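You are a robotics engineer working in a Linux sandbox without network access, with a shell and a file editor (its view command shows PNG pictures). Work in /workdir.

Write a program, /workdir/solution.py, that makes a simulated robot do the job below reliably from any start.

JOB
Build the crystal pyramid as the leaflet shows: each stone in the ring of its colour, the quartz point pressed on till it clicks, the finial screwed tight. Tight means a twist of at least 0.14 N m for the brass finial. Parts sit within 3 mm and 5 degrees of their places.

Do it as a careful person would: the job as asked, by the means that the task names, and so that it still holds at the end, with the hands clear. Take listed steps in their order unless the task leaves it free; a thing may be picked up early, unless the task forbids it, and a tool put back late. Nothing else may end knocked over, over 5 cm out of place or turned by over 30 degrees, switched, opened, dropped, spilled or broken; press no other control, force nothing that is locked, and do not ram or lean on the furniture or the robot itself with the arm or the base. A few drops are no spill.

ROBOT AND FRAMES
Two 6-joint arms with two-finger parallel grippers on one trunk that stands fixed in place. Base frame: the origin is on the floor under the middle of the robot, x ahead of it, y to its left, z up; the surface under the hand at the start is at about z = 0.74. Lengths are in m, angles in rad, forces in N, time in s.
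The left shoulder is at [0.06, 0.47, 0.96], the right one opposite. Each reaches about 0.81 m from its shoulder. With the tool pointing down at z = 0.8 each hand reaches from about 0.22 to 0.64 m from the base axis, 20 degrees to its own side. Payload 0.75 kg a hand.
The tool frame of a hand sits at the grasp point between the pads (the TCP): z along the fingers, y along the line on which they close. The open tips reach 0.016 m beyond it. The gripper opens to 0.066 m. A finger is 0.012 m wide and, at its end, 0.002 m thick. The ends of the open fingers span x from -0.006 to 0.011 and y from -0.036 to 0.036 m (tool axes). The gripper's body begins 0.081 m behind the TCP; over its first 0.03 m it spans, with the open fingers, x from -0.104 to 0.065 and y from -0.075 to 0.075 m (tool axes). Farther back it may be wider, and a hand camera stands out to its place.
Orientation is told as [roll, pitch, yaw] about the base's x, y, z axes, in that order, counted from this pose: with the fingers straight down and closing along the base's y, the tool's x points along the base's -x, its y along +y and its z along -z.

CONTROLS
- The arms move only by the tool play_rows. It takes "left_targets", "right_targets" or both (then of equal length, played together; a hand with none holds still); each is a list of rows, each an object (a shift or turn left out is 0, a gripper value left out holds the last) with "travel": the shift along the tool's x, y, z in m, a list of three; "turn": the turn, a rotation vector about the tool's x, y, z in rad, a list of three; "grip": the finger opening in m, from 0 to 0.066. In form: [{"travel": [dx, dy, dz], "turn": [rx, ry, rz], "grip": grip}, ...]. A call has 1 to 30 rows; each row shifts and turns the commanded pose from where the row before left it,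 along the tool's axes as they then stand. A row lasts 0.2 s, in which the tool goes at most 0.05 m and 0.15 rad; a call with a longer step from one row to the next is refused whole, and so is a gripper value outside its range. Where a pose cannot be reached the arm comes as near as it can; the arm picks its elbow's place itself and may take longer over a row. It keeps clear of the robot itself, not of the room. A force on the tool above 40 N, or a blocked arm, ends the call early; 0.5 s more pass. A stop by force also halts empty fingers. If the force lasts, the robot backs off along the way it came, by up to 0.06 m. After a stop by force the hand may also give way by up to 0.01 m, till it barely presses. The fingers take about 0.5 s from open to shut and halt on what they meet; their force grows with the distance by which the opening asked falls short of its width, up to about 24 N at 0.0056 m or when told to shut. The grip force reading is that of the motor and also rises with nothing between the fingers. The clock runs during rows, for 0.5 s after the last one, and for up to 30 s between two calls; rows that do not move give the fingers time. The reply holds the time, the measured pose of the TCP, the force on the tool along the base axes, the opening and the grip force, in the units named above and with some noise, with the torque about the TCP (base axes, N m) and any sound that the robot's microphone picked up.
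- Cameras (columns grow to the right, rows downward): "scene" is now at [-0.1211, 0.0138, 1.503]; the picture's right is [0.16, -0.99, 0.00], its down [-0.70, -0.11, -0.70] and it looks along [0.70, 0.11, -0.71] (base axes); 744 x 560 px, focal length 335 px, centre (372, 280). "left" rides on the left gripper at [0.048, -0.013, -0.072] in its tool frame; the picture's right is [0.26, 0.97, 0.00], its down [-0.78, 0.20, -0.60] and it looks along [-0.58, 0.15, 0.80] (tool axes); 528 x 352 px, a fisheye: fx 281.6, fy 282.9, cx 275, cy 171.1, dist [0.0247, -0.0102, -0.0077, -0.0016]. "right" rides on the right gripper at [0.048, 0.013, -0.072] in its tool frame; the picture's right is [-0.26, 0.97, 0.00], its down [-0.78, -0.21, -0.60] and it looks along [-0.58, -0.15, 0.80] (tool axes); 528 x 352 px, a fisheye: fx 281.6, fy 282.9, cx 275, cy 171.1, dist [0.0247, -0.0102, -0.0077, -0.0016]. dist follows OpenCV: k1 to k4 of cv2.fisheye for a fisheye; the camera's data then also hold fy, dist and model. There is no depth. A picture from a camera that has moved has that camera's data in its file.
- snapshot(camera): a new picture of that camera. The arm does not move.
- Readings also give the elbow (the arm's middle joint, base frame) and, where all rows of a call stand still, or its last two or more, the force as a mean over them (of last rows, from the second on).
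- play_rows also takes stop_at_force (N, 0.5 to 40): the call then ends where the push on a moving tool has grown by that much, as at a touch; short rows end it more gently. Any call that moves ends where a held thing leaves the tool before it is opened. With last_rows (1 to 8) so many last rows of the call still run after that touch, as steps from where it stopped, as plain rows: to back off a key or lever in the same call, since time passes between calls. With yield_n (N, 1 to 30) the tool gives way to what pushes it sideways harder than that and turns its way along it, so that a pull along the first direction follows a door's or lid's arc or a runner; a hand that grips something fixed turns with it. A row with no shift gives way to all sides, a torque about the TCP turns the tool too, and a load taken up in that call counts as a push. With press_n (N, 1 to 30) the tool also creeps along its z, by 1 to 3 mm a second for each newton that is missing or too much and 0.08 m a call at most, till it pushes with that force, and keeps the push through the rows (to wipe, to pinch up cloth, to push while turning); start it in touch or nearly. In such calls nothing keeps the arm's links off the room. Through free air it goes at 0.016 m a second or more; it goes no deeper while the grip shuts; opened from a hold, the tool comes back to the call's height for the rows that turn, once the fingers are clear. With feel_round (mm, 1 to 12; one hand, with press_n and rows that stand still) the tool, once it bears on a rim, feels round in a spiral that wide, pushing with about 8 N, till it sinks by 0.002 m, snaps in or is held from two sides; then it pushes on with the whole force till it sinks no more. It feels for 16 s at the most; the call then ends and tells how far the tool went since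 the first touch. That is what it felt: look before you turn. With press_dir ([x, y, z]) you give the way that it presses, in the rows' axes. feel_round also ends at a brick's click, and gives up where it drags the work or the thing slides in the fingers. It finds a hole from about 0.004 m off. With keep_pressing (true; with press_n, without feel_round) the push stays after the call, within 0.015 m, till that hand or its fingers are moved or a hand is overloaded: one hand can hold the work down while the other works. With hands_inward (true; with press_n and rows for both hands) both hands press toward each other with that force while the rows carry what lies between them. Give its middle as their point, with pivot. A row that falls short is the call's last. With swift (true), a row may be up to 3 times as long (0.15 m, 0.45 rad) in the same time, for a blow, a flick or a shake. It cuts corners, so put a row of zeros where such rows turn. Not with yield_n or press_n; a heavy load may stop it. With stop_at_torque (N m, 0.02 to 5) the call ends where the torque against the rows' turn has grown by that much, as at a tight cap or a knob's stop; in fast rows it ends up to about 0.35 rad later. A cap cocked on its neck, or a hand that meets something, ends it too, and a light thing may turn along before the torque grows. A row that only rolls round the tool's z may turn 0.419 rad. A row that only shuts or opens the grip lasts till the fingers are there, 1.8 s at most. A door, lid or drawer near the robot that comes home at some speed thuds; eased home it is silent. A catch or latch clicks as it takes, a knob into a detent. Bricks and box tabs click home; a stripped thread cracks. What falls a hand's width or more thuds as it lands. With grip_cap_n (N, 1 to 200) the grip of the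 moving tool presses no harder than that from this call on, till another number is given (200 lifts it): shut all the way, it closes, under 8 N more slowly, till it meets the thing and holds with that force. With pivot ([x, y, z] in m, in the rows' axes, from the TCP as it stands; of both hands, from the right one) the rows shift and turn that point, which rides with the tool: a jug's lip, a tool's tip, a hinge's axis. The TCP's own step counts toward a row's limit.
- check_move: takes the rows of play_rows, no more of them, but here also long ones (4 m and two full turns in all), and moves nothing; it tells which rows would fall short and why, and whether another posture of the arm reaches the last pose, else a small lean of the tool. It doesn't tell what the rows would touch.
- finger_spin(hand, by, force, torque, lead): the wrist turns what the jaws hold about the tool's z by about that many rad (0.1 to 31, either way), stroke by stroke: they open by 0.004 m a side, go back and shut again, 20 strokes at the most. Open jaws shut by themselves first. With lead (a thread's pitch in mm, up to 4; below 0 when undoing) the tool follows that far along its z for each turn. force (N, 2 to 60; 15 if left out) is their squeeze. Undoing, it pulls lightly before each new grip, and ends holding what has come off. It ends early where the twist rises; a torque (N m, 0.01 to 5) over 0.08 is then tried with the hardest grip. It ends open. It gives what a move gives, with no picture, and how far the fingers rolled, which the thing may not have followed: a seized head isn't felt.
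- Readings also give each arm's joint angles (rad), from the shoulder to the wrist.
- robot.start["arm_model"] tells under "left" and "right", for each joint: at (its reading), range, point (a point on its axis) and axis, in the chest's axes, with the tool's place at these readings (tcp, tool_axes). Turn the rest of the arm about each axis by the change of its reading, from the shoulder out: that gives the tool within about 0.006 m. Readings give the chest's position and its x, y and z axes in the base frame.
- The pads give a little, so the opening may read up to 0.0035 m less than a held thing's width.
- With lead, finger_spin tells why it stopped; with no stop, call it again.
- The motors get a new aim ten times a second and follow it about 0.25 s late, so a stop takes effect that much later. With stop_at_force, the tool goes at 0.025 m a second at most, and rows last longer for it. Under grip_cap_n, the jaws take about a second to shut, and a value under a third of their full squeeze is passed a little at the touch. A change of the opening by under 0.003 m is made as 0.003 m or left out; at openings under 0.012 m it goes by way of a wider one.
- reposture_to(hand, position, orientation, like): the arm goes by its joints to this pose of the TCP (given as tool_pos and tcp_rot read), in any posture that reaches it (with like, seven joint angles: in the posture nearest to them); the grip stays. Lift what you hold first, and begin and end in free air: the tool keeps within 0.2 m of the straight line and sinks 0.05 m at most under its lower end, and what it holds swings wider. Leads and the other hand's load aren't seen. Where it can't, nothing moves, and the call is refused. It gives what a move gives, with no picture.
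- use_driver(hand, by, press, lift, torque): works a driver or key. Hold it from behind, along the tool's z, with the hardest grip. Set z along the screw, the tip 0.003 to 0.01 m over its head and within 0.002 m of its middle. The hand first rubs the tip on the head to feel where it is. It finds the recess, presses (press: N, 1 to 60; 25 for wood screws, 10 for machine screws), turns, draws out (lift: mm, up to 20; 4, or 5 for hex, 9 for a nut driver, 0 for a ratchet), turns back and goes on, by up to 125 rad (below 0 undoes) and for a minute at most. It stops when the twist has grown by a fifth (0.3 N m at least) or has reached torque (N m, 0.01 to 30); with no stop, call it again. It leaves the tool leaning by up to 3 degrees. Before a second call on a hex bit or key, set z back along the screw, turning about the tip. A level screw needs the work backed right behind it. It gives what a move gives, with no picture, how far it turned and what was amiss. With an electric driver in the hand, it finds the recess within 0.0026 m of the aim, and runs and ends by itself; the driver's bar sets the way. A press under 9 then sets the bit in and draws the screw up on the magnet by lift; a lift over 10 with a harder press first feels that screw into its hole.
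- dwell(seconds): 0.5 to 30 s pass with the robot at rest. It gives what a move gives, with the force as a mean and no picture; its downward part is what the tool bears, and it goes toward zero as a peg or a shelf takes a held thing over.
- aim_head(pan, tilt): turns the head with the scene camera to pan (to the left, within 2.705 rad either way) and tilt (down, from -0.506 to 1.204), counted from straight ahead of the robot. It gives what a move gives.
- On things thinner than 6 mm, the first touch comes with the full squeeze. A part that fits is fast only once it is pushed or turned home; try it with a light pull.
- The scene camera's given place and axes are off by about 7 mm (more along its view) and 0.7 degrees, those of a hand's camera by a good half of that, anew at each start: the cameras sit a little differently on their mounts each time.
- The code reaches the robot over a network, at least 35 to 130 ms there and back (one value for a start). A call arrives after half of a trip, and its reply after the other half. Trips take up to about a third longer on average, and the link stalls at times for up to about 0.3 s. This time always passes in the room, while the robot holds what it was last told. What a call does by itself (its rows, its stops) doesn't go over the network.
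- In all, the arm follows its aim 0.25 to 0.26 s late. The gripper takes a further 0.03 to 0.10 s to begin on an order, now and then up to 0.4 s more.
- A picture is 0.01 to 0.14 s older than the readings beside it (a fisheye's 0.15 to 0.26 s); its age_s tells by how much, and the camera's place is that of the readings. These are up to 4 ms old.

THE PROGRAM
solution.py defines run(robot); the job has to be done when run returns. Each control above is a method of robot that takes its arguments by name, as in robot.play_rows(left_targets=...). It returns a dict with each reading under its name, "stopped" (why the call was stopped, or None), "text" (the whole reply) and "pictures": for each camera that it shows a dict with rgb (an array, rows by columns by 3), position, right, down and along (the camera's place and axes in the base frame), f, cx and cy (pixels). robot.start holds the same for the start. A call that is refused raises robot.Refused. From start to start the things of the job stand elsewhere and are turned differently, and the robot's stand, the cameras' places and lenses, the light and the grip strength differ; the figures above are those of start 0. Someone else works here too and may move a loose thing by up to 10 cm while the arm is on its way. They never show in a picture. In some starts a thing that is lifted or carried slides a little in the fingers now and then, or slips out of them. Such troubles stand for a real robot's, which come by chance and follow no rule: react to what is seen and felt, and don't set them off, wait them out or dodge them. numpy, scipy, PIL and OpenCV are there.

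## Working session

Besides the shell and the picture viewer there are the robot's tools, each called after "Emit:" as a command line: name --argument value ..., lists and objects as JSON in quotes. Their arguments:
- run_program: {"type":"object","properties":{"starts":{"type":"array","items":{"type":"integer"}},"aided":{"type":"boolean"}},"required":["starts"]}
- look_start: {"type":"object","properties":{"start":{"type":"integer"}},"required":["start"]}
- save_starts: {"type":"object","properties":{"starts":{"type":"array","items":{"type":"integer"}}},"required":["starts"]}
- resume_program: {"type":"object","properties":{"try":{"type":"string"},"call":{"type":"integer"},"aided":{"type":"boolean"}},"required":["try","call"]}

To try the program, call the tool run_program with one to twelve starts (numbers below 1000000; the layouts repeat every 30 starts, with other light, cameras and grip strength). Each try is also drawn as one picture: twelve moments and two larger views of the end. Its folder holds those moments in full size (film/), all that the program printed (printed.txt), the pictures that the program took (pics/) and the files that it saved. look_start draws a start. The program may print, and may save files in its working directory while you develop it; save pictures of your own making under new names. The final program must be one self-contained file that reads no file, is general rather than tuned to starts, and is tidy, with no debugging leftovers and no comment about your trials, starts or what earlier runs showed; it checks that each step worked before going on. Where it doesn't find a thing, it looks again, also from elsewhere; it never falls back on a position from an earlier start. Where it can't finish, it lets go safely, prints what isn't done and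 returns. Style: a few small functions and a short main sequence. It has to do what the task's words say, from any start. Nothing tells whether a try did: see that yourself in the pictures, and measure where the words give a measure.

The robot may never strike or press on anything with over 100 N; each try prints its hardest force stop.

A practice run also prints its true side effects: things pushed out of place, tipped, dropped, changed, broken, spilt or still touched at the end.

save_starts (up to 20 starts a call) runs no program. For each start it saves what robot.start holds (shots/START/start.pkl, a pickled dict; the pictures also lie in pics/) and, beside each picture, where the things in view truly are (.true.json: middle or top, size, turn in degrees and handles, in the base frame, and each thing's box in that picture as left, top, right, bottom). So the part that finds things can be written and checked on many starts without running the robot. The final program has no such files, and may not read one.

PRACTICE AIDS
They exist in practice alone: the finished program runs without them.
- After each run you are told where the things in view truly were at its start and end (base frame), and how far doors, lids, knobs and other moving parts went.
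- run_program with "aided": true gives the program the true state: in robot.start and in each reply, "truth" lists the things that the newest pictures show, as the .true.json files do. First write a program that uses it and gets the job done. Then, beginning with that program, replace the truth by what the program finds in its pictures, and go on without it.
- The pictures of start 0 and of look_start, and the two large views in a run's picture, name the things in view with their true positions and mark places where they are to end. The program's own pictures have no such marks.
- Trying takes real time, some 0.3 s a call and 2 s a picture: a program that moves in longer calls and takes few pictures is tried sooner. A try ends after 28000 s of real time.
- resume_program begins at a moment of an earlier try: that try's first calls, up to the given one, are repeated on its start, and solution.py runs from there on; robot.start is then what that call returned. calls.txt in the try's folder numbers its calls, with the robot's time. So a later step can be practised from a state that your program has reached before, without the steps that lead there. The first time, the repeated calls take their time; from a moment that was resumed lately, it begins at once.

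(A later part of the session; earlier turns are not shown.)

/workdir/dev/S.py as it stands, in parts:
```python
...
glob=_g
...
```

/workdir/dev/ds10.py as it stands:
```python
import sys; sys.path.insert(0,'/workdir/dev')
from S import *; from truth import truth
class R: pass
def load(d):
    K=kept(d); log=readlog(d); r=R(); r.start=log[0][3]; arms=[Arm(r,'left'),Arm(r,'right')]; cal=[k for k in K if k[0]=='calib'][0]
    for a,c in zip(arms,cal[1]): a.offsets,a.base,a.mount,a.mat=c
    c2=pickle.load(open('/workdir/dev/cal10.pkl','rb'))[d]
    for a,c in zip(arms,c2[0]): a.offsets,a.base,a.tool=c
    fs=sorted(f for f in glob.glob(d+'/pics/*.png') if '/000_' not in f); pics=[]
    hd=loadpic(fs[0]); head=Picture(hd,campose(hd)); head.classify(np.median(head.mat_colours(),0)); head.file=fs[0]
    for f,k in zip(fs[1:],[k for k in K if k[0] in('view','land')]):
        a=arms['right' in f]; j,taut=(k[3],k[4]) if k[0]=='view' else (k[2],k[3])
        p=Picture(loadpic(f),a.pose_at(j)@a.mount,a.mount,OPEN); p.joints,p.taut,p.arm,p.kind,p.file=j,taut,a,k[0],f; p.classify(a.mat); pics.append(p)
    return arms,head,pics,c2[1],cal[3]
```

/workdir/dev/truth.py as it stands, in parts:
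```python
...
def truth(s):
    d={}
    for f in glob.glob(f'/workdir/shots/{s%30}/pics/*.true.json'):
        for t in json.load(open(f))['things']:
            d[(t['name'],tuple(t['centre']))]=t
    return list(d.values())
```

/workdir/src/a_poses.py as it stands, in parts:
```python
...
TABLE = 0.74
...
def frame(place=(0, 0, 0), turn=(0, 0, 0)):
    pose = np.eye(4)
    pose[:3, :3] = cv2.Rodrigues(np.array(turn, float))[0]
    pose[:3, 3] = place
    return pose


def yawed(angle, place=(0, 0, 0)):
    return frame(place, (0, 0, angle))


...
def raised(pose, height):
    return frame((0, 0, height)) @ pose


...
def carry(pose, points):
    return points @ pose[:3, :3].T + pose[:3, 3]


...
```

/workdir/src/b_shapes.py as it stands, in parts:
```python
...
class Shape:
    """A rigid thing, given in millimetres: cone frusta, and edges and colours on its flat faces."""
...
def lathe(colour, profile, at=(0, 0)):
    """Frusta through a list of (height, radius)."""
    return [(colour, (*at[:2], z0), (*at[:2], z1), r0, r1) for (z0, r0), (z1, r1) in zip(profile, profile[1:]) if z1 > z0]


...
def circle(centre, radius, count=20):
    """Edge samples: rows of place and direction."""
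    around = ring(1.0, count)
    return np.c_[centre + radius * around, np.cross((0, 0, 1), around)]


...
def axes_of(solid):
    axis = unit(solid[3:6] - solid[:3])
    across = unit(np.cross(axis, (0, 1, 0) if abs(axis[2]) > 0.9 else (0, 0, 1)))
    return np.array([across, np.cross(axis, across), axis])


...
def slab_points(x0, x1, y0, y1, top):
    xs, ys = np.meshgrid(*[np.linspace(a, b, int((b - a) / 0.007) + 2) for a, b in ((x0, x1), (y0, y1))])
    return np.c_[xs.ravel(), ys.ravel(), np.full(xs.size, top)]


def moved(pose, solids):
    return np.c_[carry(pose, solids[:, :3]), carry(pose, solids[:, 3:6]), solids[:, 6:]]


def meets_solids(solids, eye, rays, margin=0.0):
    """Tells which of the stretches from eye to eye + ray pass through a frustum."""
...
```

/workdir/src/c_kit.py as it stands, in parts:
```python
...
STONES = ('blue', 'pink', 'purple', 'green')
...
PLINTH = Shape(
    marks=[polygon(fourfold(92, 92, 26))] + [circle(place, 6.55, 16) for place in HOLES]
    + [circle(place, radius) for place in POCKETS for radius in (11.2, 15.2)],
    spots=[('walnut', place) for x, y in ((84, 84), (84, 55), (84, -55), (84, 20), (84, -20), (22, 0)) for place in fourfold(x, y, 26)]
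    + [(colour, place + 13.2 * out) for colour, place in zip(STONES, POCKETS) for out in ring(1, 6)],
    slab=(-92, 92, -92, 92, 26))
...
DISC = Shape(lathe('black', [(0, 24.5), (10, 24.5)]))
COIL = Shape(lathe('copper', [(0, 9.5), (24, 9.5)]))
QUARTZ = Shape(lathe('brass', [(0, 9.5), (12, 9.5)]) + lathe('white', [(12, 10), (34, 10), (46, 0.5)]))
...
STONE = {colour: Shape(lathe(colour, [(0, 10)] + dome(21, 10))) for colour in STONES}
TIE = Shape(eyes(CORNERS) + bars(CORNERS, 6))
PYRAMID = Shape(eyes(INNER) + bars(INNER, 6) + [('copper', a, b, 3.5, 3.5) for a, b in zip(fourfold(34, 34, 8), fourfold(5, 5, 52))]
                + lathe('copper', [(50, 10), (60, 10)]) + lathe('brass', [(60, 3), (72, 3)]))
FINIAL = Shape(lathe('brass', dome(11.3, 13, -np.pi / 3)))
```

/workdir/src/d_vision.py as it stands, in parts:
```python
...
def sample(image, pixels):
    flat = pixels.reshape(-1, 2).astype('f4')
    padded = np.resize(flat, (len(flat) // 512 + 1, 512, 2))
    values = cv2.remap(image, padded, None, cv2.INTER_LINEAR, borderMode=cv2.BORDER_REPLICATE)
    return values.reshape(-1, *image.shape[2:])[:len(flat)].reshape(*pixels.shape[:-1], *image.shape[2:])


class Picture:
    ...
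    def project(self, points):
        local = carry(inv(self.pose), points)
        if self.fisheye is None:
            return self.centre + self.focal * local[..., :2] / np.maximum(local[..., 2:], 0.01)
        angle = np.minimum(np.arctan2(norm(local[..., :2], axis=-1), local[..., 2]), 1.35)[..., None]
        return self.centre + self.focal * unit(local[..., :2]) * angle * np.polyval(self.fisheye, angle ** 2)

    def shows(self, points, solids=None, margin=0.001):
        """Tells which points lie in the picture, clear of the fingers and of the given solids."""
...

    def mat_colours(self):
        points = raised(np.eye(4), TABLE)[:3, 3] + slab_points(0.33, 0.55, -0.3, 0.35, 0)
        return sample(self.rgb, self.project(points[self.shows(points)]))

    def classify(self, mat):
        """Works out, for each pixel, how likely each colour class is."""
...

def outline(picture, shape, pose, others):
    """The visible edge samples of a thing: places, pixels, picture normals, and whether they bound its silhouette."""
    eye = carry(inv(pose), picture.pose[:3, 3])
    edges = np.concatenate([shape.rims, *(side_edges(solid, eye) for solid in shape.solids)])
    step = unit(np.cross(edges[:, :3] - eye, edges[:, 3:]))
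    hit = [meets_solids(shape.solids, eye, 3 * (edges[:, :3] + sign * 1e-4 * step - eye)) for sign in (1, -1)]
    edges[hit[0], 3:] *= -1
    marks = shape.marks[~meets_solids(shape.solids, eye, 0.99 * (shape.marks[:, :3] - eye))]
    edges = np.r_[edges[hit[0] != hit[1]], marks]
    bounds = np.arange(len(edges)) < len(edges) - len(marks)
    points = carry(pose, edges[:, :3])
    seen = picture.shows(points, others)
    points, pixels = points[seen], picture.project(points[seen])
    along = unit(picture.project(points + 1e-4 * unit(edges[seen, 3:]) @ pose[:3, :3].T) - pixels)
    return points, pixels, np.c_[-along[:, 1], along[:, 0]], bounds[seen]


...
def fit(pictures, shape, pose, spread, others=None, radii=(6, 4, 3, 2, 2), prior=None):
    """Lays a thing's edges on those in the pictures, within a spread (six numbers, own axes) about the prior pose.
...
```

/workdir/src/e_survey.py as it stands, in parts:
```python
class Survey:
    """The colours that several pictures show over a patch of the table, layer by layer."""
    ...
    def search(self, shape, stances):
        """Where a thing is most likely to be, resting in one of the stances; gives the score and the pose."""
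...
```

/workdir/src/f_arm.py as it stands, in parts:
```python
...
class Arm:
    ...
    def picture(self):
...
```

View /tmp/a.png

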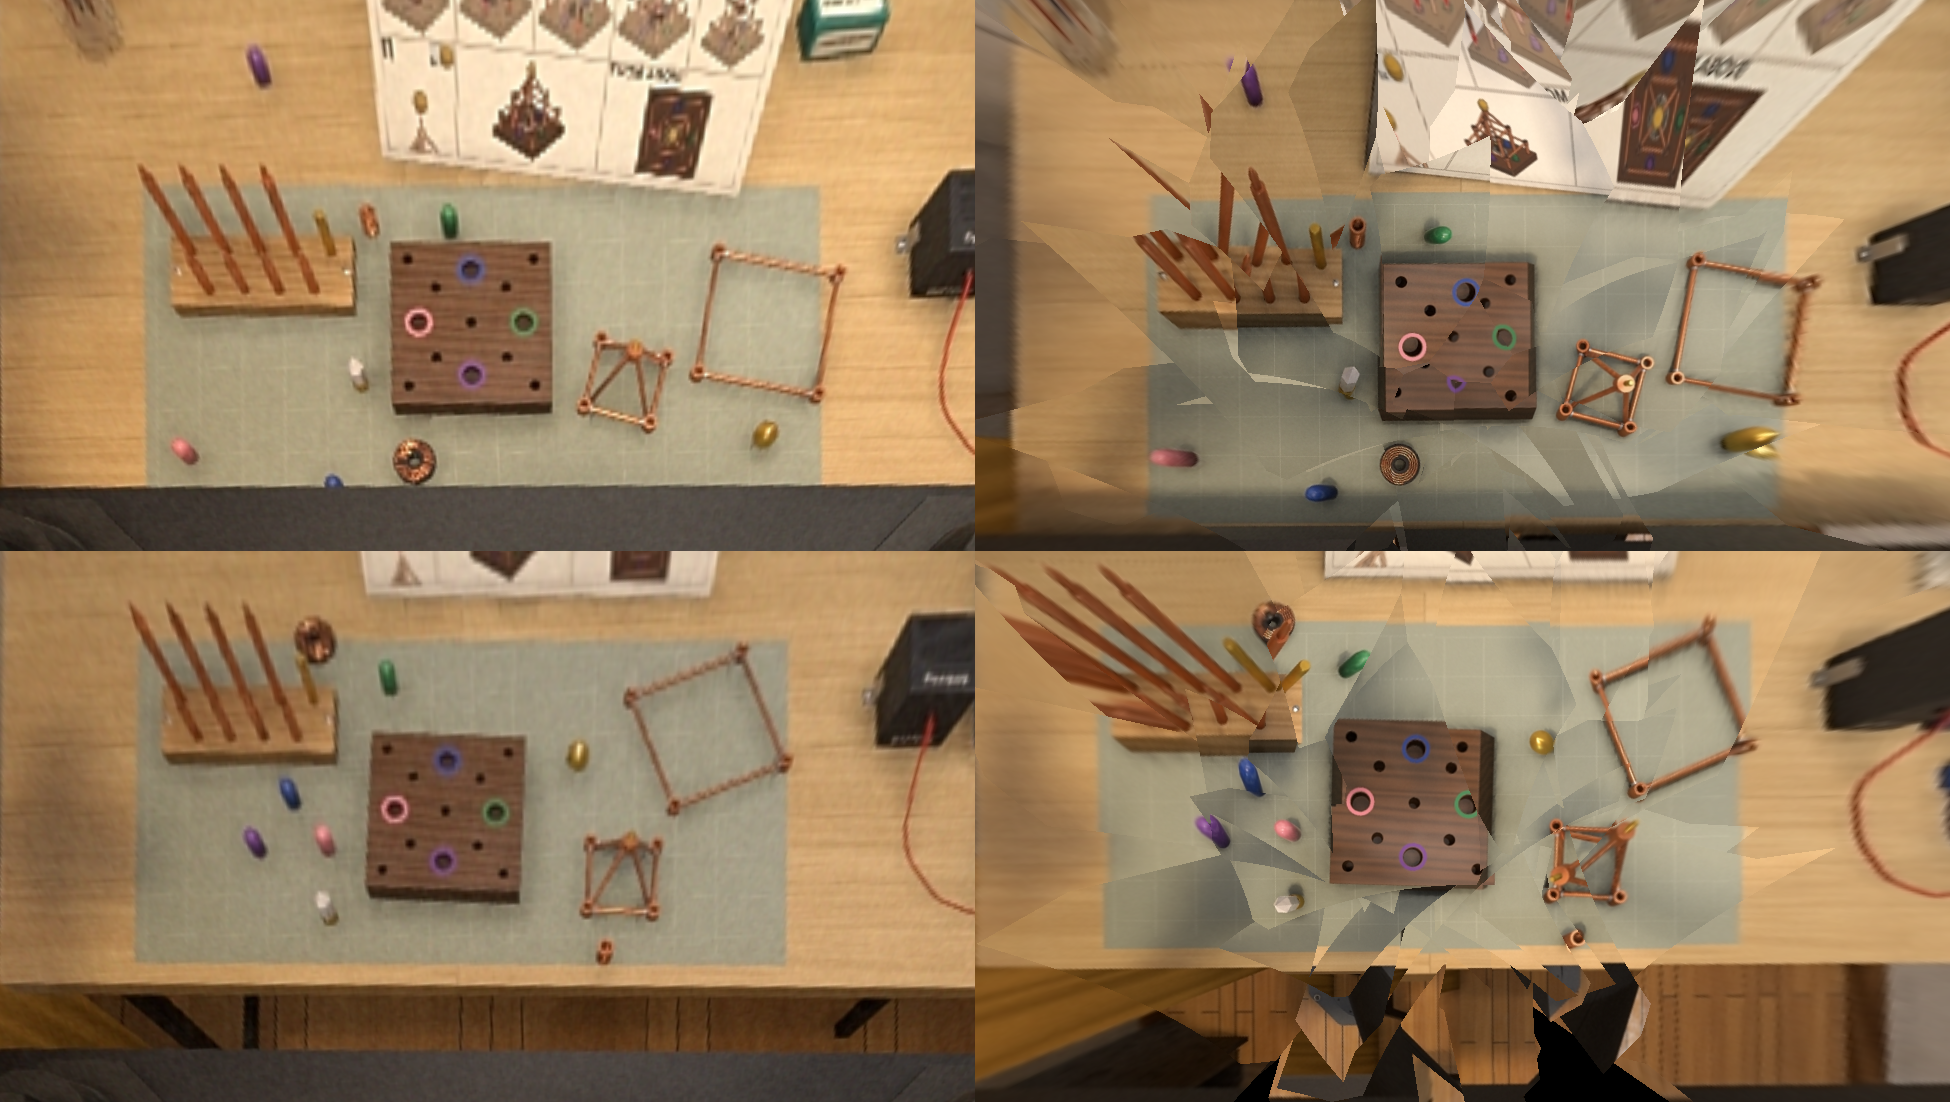

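```bash
cd /workdir && cat > /tmp/c3.py <<'E'
import sys; sys.path.insert(0,'/workdir/dev')
from ds10 import *
RP=[(0,40*k) for k in range(1,5)]; SP=[(-44,40*k-20) for k in range(1,5)]
RACK=Shape([s for p in RP for s in lathe('copper',[(26,6),(106,6),(106,3),(115,3)],p)]+[s for p in SP for s in lathe('copper',[(26,6),(56,6),(56,3),(65,3)],p)]+lathe('brass',[(26,5),(67,5)]),slab=(-66,22,-25,190,24))
def turns(n,span=2*np.pi): return [yawed(a) for a in np.arange(n)*span/n]
res={}
for d in sorted(glob.glob('runs/010_*')):
    arms,head,pics,P,P0=load(d); t0=time.time(); s=int(d.split('start')[1]); T=truth(s)
    pose,q,I=fit([head],PLINTH,P0,[.01]*3+[.01,.01,.02],radii=(3,2,2)); head.pose=P@inv(pose)@head.pose
    views=[head]+[p for p in pics if p.kind=='view']; known=carry(P,PLINTH.skin); found={}; line=[]
    sol=np.zeros((0,8))
    for group in ([('rack',RACK,turns(1))],[('tie',TIE,turns(24,np.pi/2)),('pyr',PYRAMID,turns(12,np.pi/2))],[('disc',DISC,turns(1))]+[(c,STONE[c],turns(1)) for c in STONES]+[('quartz',QUARTZ,turns(1)),('finial',FINIAL,turns(1)),('coil',COIL,turns(1))]):
        sv=Survey(views,(0.15,-0.55),(0.78,0.62),known)
        for name,shape,st in group:
            sc,pose=sv.search(shape,st); pose2,q,I=fit(views,shape,pose,[.01,.01,.001,1e-3,1e-3,.1],sol)
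            tr=[t for t in T if (name+' ' if name in STONES else 'spindle' if name=='rack' else name) in t['name']]
            line.append('%s %.2f/%.2f%s'%(name,sc,q,' e%d'%(norm(pose2[:2,3]-tr[0]['centre'][:2])*1e3) if tr else '')); found[name]=pose2
            known=np.r_[known,carry(pose2,shape.skin)]; sol=np.r_[sol,moved(pose2,shape.solids)]
    print(s,round(time.time()-t0),' | '.join(line),flush=True); res[d]=found
pickle.dump(res,open('dev/found10.pkl','wb'))
E
python3 /tmp/c3.py
```

```text
30 58 rack 0.29/0.83 e2 | tie 0.06/0.72 | pyr 0.08/0.55 | disc 0.59/0.43 e647 | blue 0.29/0.81 e3 | pink 0.37/0.81 e3 | purple 0.59/0.96 e1 | green 0.31/0.87 e2 | quartz 0.22/0.29 | finial 0.46/0.29 | coil 0.12/0.77 e2
32 56 rack 0.52/0.78 e4 | tie 0.14/0.24 | pyr 0.27/0.59 | disc 0.59/0.23 e170 | blue 0.68/0.92 e4 | pink 0.53/0.70 e3 | purple 0.63/0.94 e4 | green 0.64/0.88 e3 | quartz 0.30/0.61 | finial 0.55/0.55 | coil 0.43/0.78 e2
35 54 rack 0.25/0.79 e3 | tie 0.05/0.14 | pyr 0.09/0.14 | disc 0.52/0.48 e776 | blue 0.52/0.95 e3 | pink 0.30/0.78 e3 | purple 0.61/0.90 e2 | green 0.53/0.37 e497 | quartz 0.25/0.35 | finial 0.58/0.13 | coil 0.16/0.67 e2
36 54 rack 0.43/0.65 e5 | tie 0.09/0.16 | pyr 0.15/0.59 | disc 0.54/0.19 e93 | blue 0.61/0.74 e5 | pink 0.35/0.71 e8 | purple 0.44/0.75 e6 | green 0.58/0.83 e5 | quartz 0.29/0.23 | finial 0.54/0.39 | coil 0.23/0.72 e4
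37 60 rack 0.35/0.79 e4 | tie 0.11/0.63 | pyr 0.10/0.53 | disc 0.60/0.20 e114 | blue 0.49/0.97 e3 | pink 0.57/0.81 e3 | purple 0.43/0.81 e4 | green 0.60/0.41 e633 | quartz 0.26/0.34 | finial 0.50/0.33 | coil 0.17/0.83 e4
39 57 rack 0.36/0.82 e5 | tie 0.16/0.15 | pyr 0.12/0.19 | disc 0.63/0.22 e434 | blue 0.28/0.89 e5 | pink 0.43/0.83 e2 | purple 0.35/0.89 e4 | green 0.56/0.91 e4 | quartz 0.33/0.13 | finial 0.38/0.65 | coil 0.16/0.26 e331
44 51 rack 0.23/0.75 e5 | tie 0.08/0.74 | pyr 0.14/0.65 | disc 0.72/0.25 e268 | blue 0.38/0.84 e4 | pink 0.28/0.75 e3 | purple 0.50/0.77 e3 | green 0.49/0.85 e6 | quartz 0.25/0.22 | finial 0.40/0.56 | coil 0.24/0.81 e3
51 57 rack 0.47/0.76 e7 | tie 0.07/0.19 | pyr 0.10/0.64 | disc 0.62/0.26 e327 | blue 0.40/0.97 e8 | pink 0.58/0.80 e5 | purple 0.54/0.91 e5 | green 0.75/0.97 e4 | quartz 0.28/0.17 | finial 0.49/0.23 | coil 0.18/0.83 e8
54 55 rack 0.66/0.80 e6 | tie 0.21/0.64 | pyr 0.35/0.56 | disc 0.66/0.25 e429 | blue 0.62/0.97 e6 | pink 0.51/0.79 e6 | purple 0.74/0.93 e5 | green 0.77/0.89 e5 | quartz 0.39/0.60 | finial 0.59/0.71 | coil 0.61/0.93 e5
59 56 rack 0.58/0.73 e9 | tie 0.33/0.78 | pyr 0.36/0.59 | disc 0.59/0.22 e206 | blue 0.72/0.92 e7 | pink 0.50/0.71 e10 | purple 0.64/0.93 e4 | green 0.72/0.93 e7 | quartz 0.43/0.15 | finial 0.63/0.67 | coil 0.55/0.86 e8
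```

```bash
cd /workdir && cat > /tmp/c4.py <<'E'
import sys; sys.path.insert(0,'/workdir/dev')
from ds10 import *
exec(''.join(open('/tmp/c3.py').readlines()[2:4]))
F=pickle.load(open('dev/found10.pkl','rb')); rng=np.random.RandomState(0)
good={'tie':[30,37,44,54,59],'pyr':[30,32,36,37,44,51,54,59],'quartz':[32,54],'finial':[32,39,44,54,59]}
SH={'tie':TIE,'pyr':PYRAMID,'quartz':QUARTZ,'finial':FINIAL,'rack':RACK,'coil':COIL,'disc':DISC,**STONE}
data={}
def traits(p,mat,uv):
    logs=np.log((sample(cv2.GaussianBlur(p.rgb.astype('f4'),(0,0),.6),uv)+6)/(mat+6)); return np.c_[logs[:,0]-logs[:,1],logs[:,2]-logs[:,1],logs[:,:2].mean(1)]
for d in sorted(glob.glob('runs/010_*')):
    arms,head,pics,P,P0=load(d); s=int(d.split('start')[1]); T=truth(s); views=[p for p in pics if p.kind=='view']
    pose,q,I=fit([head],PLINTH,P0,[.01]*3+[.01,.01,.02],radii=(3,2,2)); head.pose=P@inv(pose)@head.pose
    shift=P[:2,3]-[t for t in T if 'plinth' in t['name']][0]['centre'][:2]; parts={}
    for n in SH:
        if n in good:
            if s in good[n]: parts[n]=F[d][n]
        elif n=='rack': parts[n]=F[d][n]
        else:
            tr=[t for t in T if (n+' ' if n in STONES else n) in t['name']]
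            if tr: parts[n]=fit(views,SH[n],frame((*(tr[0]['centre'][:2]+shift),TABLE)),[.003,.003,.001,1e-3,1e-3,.1],radii=(3,2,2))[0]
    board=lambda pose,x0,x1,y0,y1,h:moved(pose,np.array([[x0,y,h/2,x1,y,h/2,h/2+.003,h/2+.003] for y in np.arange(y0+.01,y1,.01)]))
    sols={n:moved(parts[n],SH[n].solids) for n in parts}; sols['plinth']=board(P,-.092,.092,-.092,.092,.022); sols['board']=board(parts['rack'],-.066,.022,-.025,.19,.02)
    allsol=np.concatenate(list(sols.values())); rx,ry=parts['rack'][:2,3]
    for p in [head]+pics:
        mat=np.median(head.mat_colours(),0) if p is head else p.arm.mat
        def add(c,pts,oth,tag):
            m=p.shows(pts,oth,.002)
            if m.any(): data.setdefault((c,tag),[]).append(np.c_[traits(p,mat,p.project(pts[m])),np.full(m.sum(),s),norm(pts[m]-p.pose[:3,3],axis=1)])
        for n,pose in parts.items():
            if norm(pose[:3,3]-p.pose[:3,3])>(.4 if p is not head else 2): continue
            pose,q,_=fit([p],SH[n],pose,[.003,.003,.001,1e-3,1e-3,.01],radii=(3,2))
            if q<.4: continue
            oth=np.concatenate([v for k,v in sols.items() if k!=n])
            for c,so in zip(SH[n].colours,SH[n].solids):
                k=int(norm(so[3:6]-so[:3])*max(so[6:])*1.2e5)+1; t=rng.rand(k,1); r=(so[6]+t*(so[7]-so[6]))*.75*np.sqrt(rng.rand(k,1)); a=rng.rand(k)*7
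                pts=so[:3]+t*(so[3:6]-so[:3])+r*(np.c_[np.cos(a),np.sin(a)]@axes_of(so)[:2])
                if n=='quartz':
                    eye=carry(inv(pose),p.pose[:3,3]); pts=pts[~meets_solids(QUARTZ.solids[[cc!=c for cc in QUARTZ.colours]],eye,(pts-eye)*(1 if c=='brass' else 1),.001)]
                add(c,carry(pose,pts),oth,n)
        top=np.concatenate([v for k,v in sols.items() if k!='plinth'])
        for c,pl in PLINTH.spots: add(c,carry(P,pl[None]+rng.randn(2,3)*(.001 if c=='walnut' else .0003)*(1,1,0)),top,'plinth')
        add('mat',np.c_[rng.uniform(rx-.3,rx+.04,100),rng.uniform(-.3,.4,100),np.full(100,TABLE)],allsol,'')
        add('wood',np.c_[rng.uniform(rx-.3,rx+.2,60),rng.uniform(.5,.62,60),np.full(60,TABLE)],allsol,'')
        add('wood',np.c_[rng.uniform(rx+.09,rx+.2,30),rng.uniform(-.45,-.33,30),np.full(30,TABLE)],allsol,'')
        add('wood',carry(parts['rack'],np.c_[rng.uniform(-.06,.018,20),rng.uniform(-.015,.18,20),np.full(20,.024)]),sols['rack'],'rack')
data={k:np.concatenate(v) for k,v in data.items()}; pickle.dump(data,open('dev/traits.pkl','wb'))
for k,v in sorted(data.items()): print(k,len(v),np.percentile(v[:,:3],[10,50,90],axis=0).T.ravel())
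E
python3 /tmp/c4.py
cat > /tmp/c5.py <<'E'
import pickle,numpy as np,cv2
data=pickle.load(open('/workdir/dev/traits.pkl','rb')); im=np.full((900,1800,3),255,'u1'); rng=np.random.RandomState(0)
col={'mat':(150,170,150),'wood':(100,200,230),'walnut':(40,60,100),'black':(0,0,0),'white':(255,200,0),'copper':(0,90,255),'brass':(0,160,160),'blue':(255,0,0),'pink':(200,120,255),'purple':(160,0,130),'green':(0,170,0)}
P=[]
for (c,t),v in data.items():
    for r in v[rng.permutation(len(v))[:1000]]: P.append((c,r))
for i in rng.permutation(len(P)):
    c,r=P[i]; cv2.circle(im,(int(450+r[0]*330),int(380-r[1]*280)),1,col[c],-1); cv2.circle(im,(int(1350+r[0]*330),int(280-r[2]*300)),1,col[c],-1)
cv2.imwrite('/tmp/a.png',im)
E
python3 /tmp/c5.py
```

```text
('black', 'disc') 1921 [-0.05  0.16  0.38 -0.23 -0.11  0.08 -1.1  -0.43 -0.01]
('blue', 'blue') 1927 [-0.44 -0.31 -0.16  0.49  0.65  0.76 -1.35 -0.9  -0.45]
('blue', 'plinth') 2459 [-0.29 -0.16  0.02  0.46  0.6   0.7  -0.62 -0.44 -0.26]
('brass', 'finial') 979 [-0.05  0.13  0.23 -0.8  -0.68 -0.32 -0.33  0.    0.42]
('brass', 'pyr') 169 [ 0.03  0.23  0.36 -0.62 -0.43 -0.27 -0.16  0.03  0.29]
('brass', 'quartz') 22 [ 0.08  0.15  0.17 -0.88 -0.72 -0.61 -0.61 -0.42 -0.29]
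('brass', 'rack') 1627 [ 0.13  0.24  0.34 -0.98 -0.8  -0.58 -0.44 -0.29 -0.03]
('copper', 'coil') 1916 [ 0.23  0.36  0.48 -0.4  -0.28 -0.19 -0.6  -0.24  0.08]
('copper', 'pyr') 9241 [ 0.14  0.3   0.43 -0.36 -0.2  -0.06 -0.54 -0.23  0.11]
('copper', 'rack') 11561 [ 0.37  0.48  0.57 -0.53 -0.39 -0.28 -0.58 -0.41 -0.2 ]
('copper', 'tie') 1471 [ 0.1   0.22  0.37 -0.29 -0.12 -0.04 -0.4  -0.19 -0.01]
('green', 'green') 3089 [-0.83 -0.64 -0.44 -0.32 -0.25 -0.15 -1.06 -0.6  -0.07]
('green', 'plinth') 2503 [-0.61 -0.45 -0.24 -0.24 -0.19 -0.12 -0.41 -0.2  -0.03]
('mat', '') 7246 [-0.18 -0.09 -0.   -0.03  0.02  0.1  -0.11  0.15  0.34]
('pink', 'pink') 1056 [ 0.26  0.37  0.47  0.1   0.17  0.23 -0.51 -0.1   0.32]
('pink', 'plinth') 2495 [ 0.15  0.28  0.37  0.14  0.19  0.27 -0.    0.2   0.42]
('purple', 'plinth') 2511 [ 0.18  0.27  0.36  0.47  0.62  0.72 -0.48 -0.26 -0.07]
('purple', 'purple') 1639 [ 0.2   0.33  0.43  0.47  0.68  0.83 -1.02 -0.57 -0.13]
('walnut', 'plinth') 9367 [ 0.07  0.19  0.29 -0.19 -0.11 -0.01 -0.5  -0.3  -0.11]
('white', 'quartz') 617 [-0.07 -0.02  0.02  0.06  0.09  0.12 -0.04  0.26  0.49]
('wood', '') 4645 [-0.07  0.08  0.18 -0.24 -0.16 -0.06 -0.16  0.21  0.46]
('wood', 'rack') 1314 [ 0.02  0.18  0.35 -0.43 -0.25 -0.14 -0.38 -0.01  0.21]
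```

View /tmp/a.png

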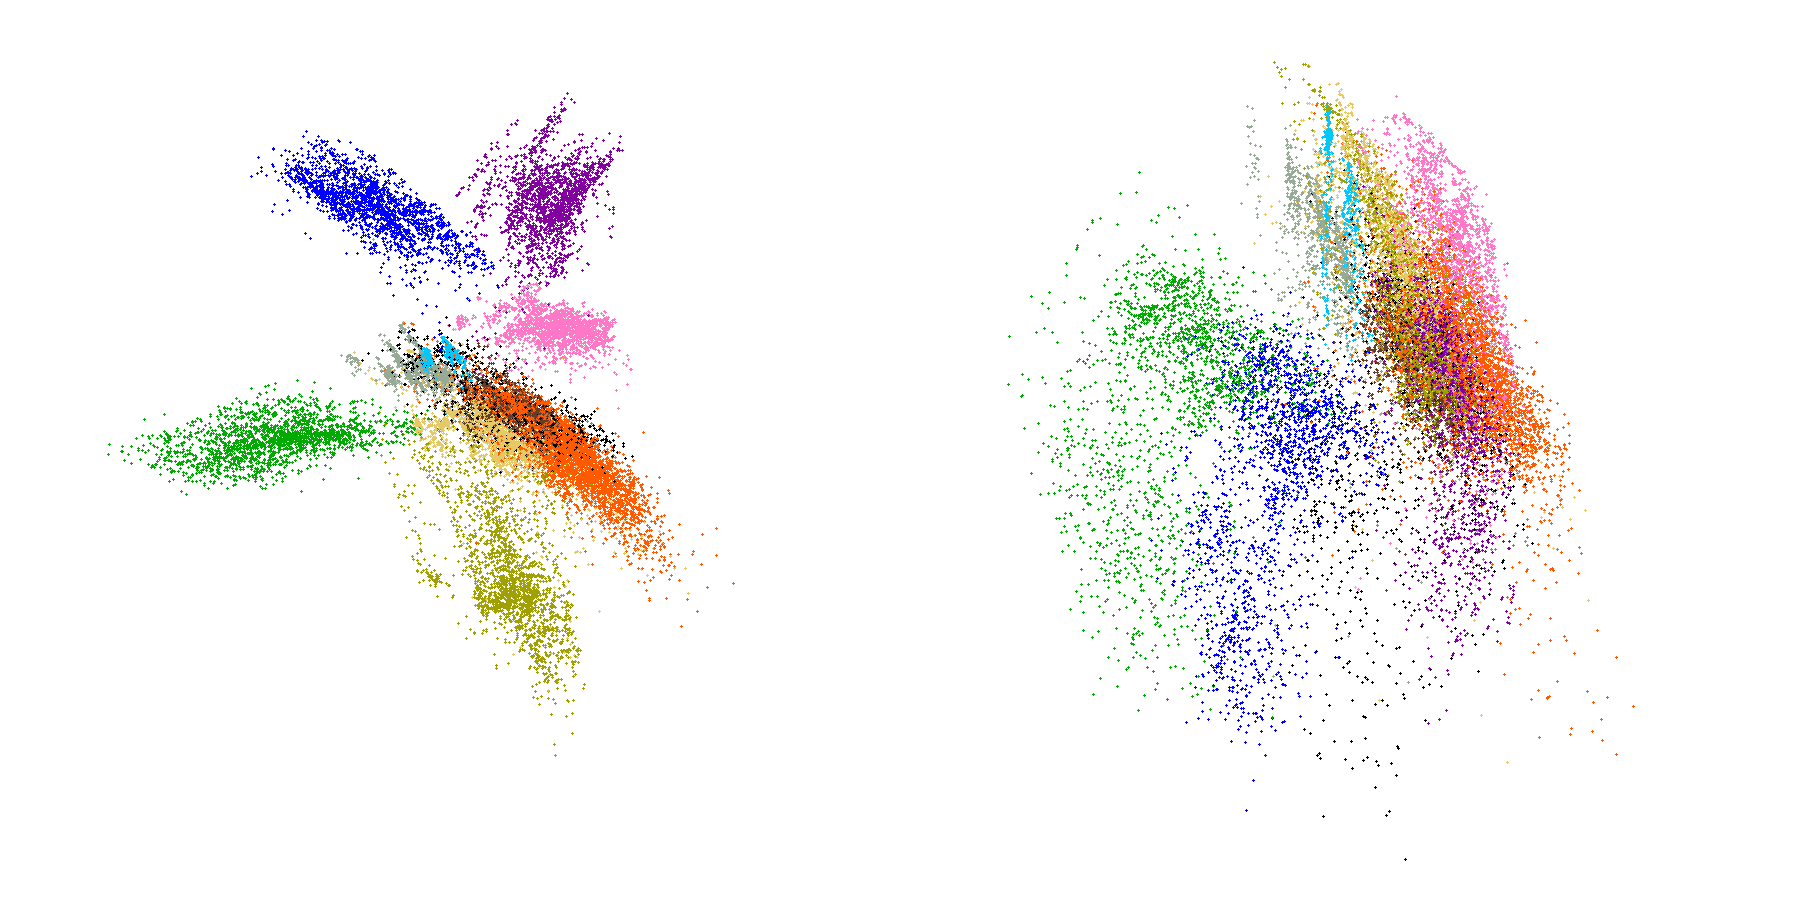

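```bash
cd /workdir && python3 - <<'E'
p='src/d_vision.py'; s=open(p).read()
s=s.replace('''    def mat_colours(self):
        points = raised(np.eye(4), TABLE)[:3, 3] + slab_points(0.33, 0.55, -0.3, 0.35, 0)
        return sample(self.rgb, self.project(points[self.shows(points)]))

''','')
s=s.replace('''def outline(''','''def mat_colour(pictures):
    """The colour of the cutting mat, the least red of the large surfaces in front of the robot."""
    points = slab_points(0.33, 0.55, -0.3, 0.4, TABLE)
    colours = np.concatenate([sample(picture.rgb, picture.project(points[picture.shows(points)])) for picture in pictures]) + 6.0
    colours = colours[colours[:, 1] > 0.6 * np.median(colours[:, 1])]
    redness = np.log(colours[:, 0] / colours[:, 1])
    return np.median(colours[np.abs(redness - np.percentile(redness, 15)) < 0.035], 0) - 6


def outline(''',1)
open(p,'w').write(s)
p='dev/ds10.py'; s=open(p).read()
s=s.replace("head.classify(np.median(head.mat_colours(),0))","head.mat=mat_colour([head]); head.classify(head.mat)").replace("p.classify(a.mat); ","")
s=s.replace("    return arms","    for a in arms: a.mat=mat_colour([p for p in pics if p.arm is a and p.kind=='view'])\n    for p in pics: p.classify(p.arm.mat)\n    return arms")
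open(p,'w').write(s)
E
sed -i 's/np.median(head.mat_colours(),0)/head.mat/' /tmp/c4.py; python3 /tmp/c4.py; python3 /tmp/c5.py
```

```text
('black', 'disc') 1906 [ 0.08  0.28  0.45 -0.26 -0.14  0.03 -1.35 -0.59 -0.22]
('blue', 'blue') 1942 [-0.33 -0.24 -0.12  0.48  0.63  0.74 -1.49 -1.08 -0.59]
('blue', 'plinth') 2459 [-0.14 -0.05  0.07  0.43  0.56  0.64 -0.78 -0.63 -0.54]
('brass', 'finial') 980 [ 0.07  0.2   0.25 -0.81 -0.7  -0.31 -0.42 -0.15  0.27]
('brass', 'pyr') 163 [ 0.16  0.29  0.46 -0.62 -0.43 -0.32 -0.32 -0.1   0.1 ]
('brass', 'quartz') 17 [ 0.12  0.19  0.21 -0.84 -0.67 -0.19 -0.75 -0.54 -0.31]
('brass', 'rack') 1622 [ 0.23  0.32  0.4  -1.02 -0.83 -0.61 -0.6  -0.44 -0.23]
('copper', 'coil') 1904 [ 0.38  0.47  0.58 -0.44 -0.32 -0.24 -0.86 -0.42 -0.16]
('copper', 'pyr') 8961 [ 0.21  0.39  0.51 -0.39 -0.24 -0.1  -0.7  -0.38 -0.07]
('copper', 'rack') 11642 [ 0.46  0.55  0.65 -0.56 -0.42 -0.31 -0.71 -0.55 -0.41]
('copper', 'tie') 1516 [ 0.15  0.27  0.41 -0.32 -0.16 -0.06 -0.49 -0.24 -0.11]
('green', 'green') 3112 [-0.67 -0.54 -0.37 -0.35 -0.29 -0.2  -1.27 -0.84 -0.31]
('green', 'plinth') 2502 [-0.46 -0.34 -0.17 -0.26 -0.23 -0.19 -0.54 -0.41 -0.33]
('mat', '') 7151 [-0.01  0.    0.04 -0.04 -0.    0.02 -0.29 -0.02  0.09]
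('pink', 'pink') 1057 [ 0.37  0.46  0.52  0.08  0.15  0.21 -0.7  -0.26  0.13]
('pink', 'plinth') 2496 [ 0.3   0.39  0.44  0.12  0.16  0.19 -0.15 -0.    0.12]
('purple', 'plinth') 2511 [ 0.34  0.38  0.41  0.45  0.58  0.67 -0.62 -0.45 -0.36]
('purple', 'purple') 1639 [ 0.29  0.39  0.48  0.44  0.65  0.76 -1.14 -0.71 -0.28]
('walnut', 'plinth') 9367 [ 0.24  0.3   0.34 -0.22 -0.15 -0.06 -0.65 -0.5  -0.38]
('white', 'quartz') 612 [ 0.02  0.04  0.06  0.05  0.08  0.11 -0.2   0.12  0.28]
('wood', '') 4661 [ 0.11  0.17  0.22 -0.27 -0.19 -0.14 -0.26  0.04  0.21]
('wood', 'rack') 1252 [ 0.23  0.26  0.4  -0.47 -0.29 -0.22 -0.52 -0.18 -0.04]
```

View /tmp/a.png

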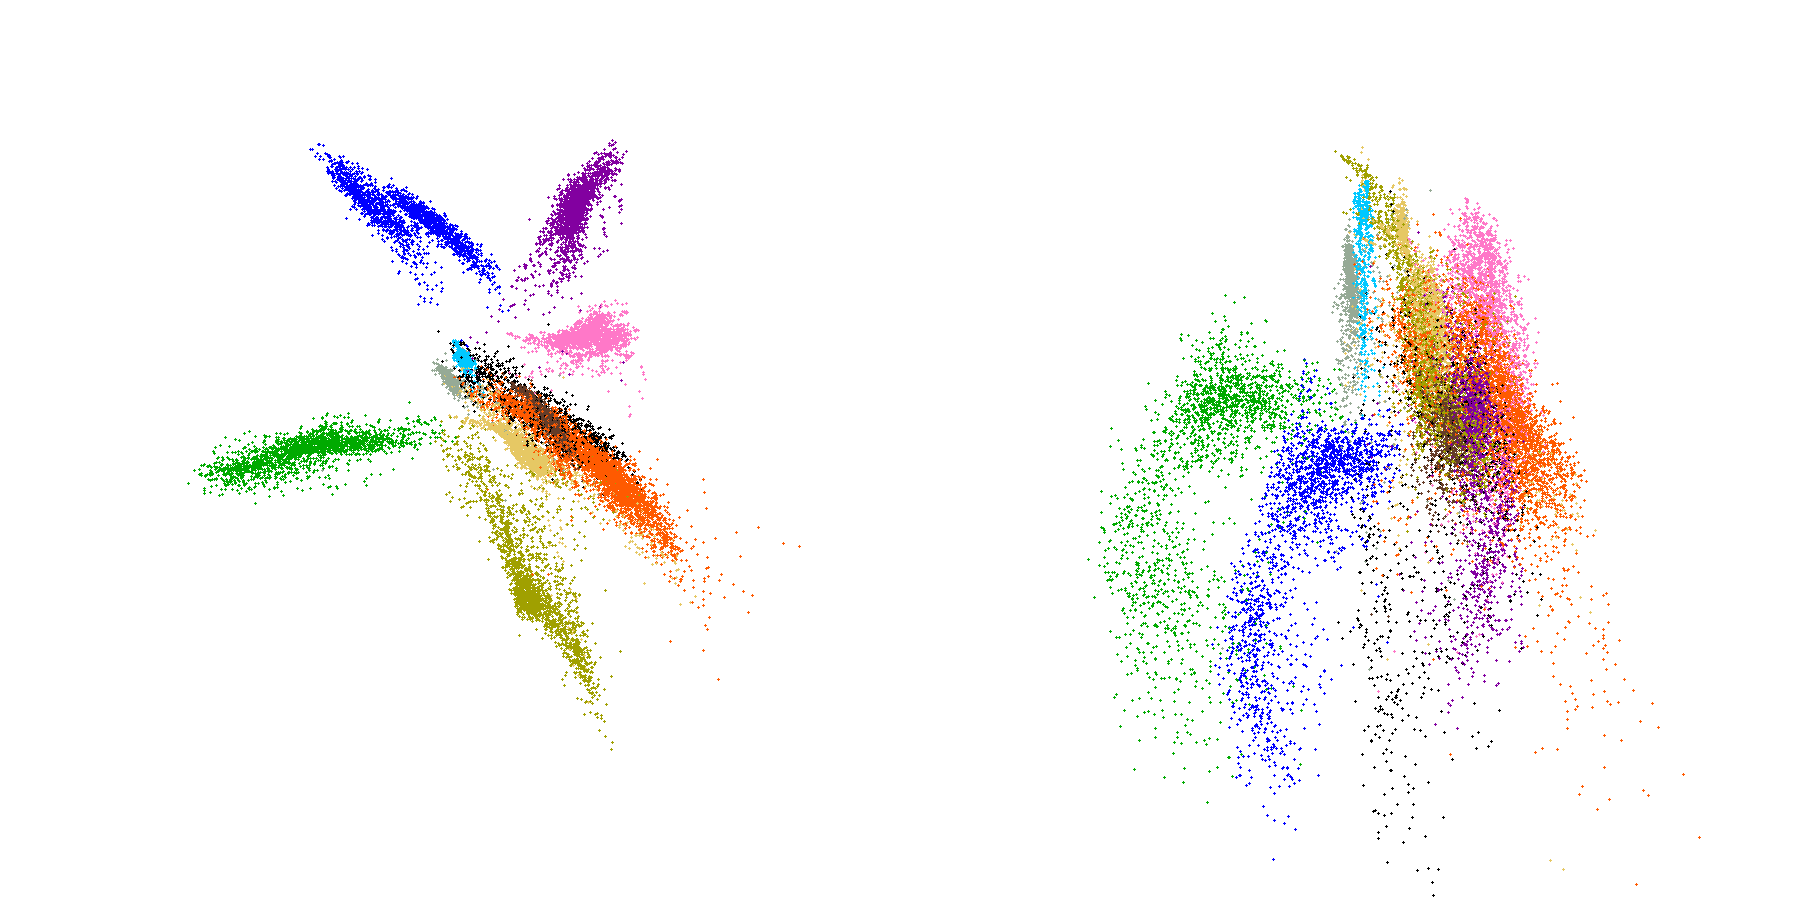

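```bash
cd /workdir && cat > /tmp/c6.py <<'E'
import pickle,numpy as np
np.set_printoptions(precision=2,suppress=True)
data=pickle.load(open('/workdir/dev/traits.pkl','rb')); rng=np.random.RandomState(0)
def tr(v): return np.c_[v[:,0]-v[:,1],v[:,0]+v[:,1],v[:,2]]
def gmm(X,k):
    o=np.argsort(X[:,0]-X[:,2]*.5); M=np.array([X[i].mean(0) for i in np.array_split(o,k)]); S=np.tile(X.std(0),(k,1)); W=np.ones(k)/k
    for it in range(100):
        d=(((X[:,None]-M)/S)**2).sum(2); L=W*(1+d/8)**-5.5/S.prod(1); R=L/L.sum(1,keepdims=True); U=R*11/(8+d)
        M=(U[:,:,None]*X[:,None]).sum(0)/U.sum(0)[:,None]; S=np.sqrt((U[:,:,None]*(X[:,None]-M)**2).sum(0)/R.sum(0)[:,None]+1e-4); W=R.mean(0)
    return M,S,W
for c,k,tags in [('mat',2,None),('wood',3,None),('walnut',1,None),('black',2,None),('white',1,None),('copper',3,None),('brass',3,None),('blue',2,None),('pink',1,None),('purple',1,None),('green',2,None)]:
    X=np.concatenate([tr(v[rng.permutation(len(v))[:2500]]) for (cc,t),v in data.items() if cc==c])
    for m,s,w in zip(*gmm(X,k)): print(c,m,s,round(w,2))
E
python3 /tmp/c6.py
```

```text
mat [ 0.   -0.   -0.02] [0.03 0.02 0.11] 0.9
mat [ 0.18  0.04 -0.27] [0.19 0.06 0.29] 0.1
wood [ 0.34 -0.03  0.17] [0.03 0.02 0.05] 0.27
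wood [ 0.49 -0.03 -0.11] [0.07 0.03 0.1 ] 0.52
wood [ 0.44  0.01 -0.33] [0.34 0.07 0.27] 0.2
walnut [ 0.44  0.15 -0.51] [0.09 0.03 0.1 ] 1.0
black [ 0.15  0.13 -0.95] [0.13 0.06 0.5 ] 0.4
black [ 0.56  0.17 -0.51] [0.13 0.07 0.24] 0.6
white [-0.04  0.12  0.1 ] [0.03 0.02 0.17] 1.0
copper [ 0.44  0.11 -0.22] [0.16 0.05 0.14] 0.31
copper [ 0.76  0.16 -0.41] [0.1  0.03 0.13] 0.34
copper [ 0.99  0.11 -0.62] [0.15 0.05 0.14] 0.35
brass [ 0.64 -0.29 -0.  ] [0.18 0.12 0.22] 0.26
brass [ 1.   -0.5  -0.32] [0.08 0.06 0.13] 0.41
brass [ 1.27 -0.57 -0.5 ] [0.13 0.05 0.09] 0.33
blue [-0.88  0.39 -1.08] [0.16 0.04 0.31] 0.43
blue [-0.59  0.51 -0.64] [0.14 0.03 0.09] 0.57
pink [ 0.24  0.56 -0.05] [0.05 0.07 0.18] 1.0
purple [-0.22  0.98 -0.52] [0.07 0.12 0.21] 1.0
green [-0.13 -0.58 -0.4 ] [0.09 0.11 0.09] 0.61
green [-0.27 -0.88 -0.92] [0.08 0.11 0.26] 0.39
```

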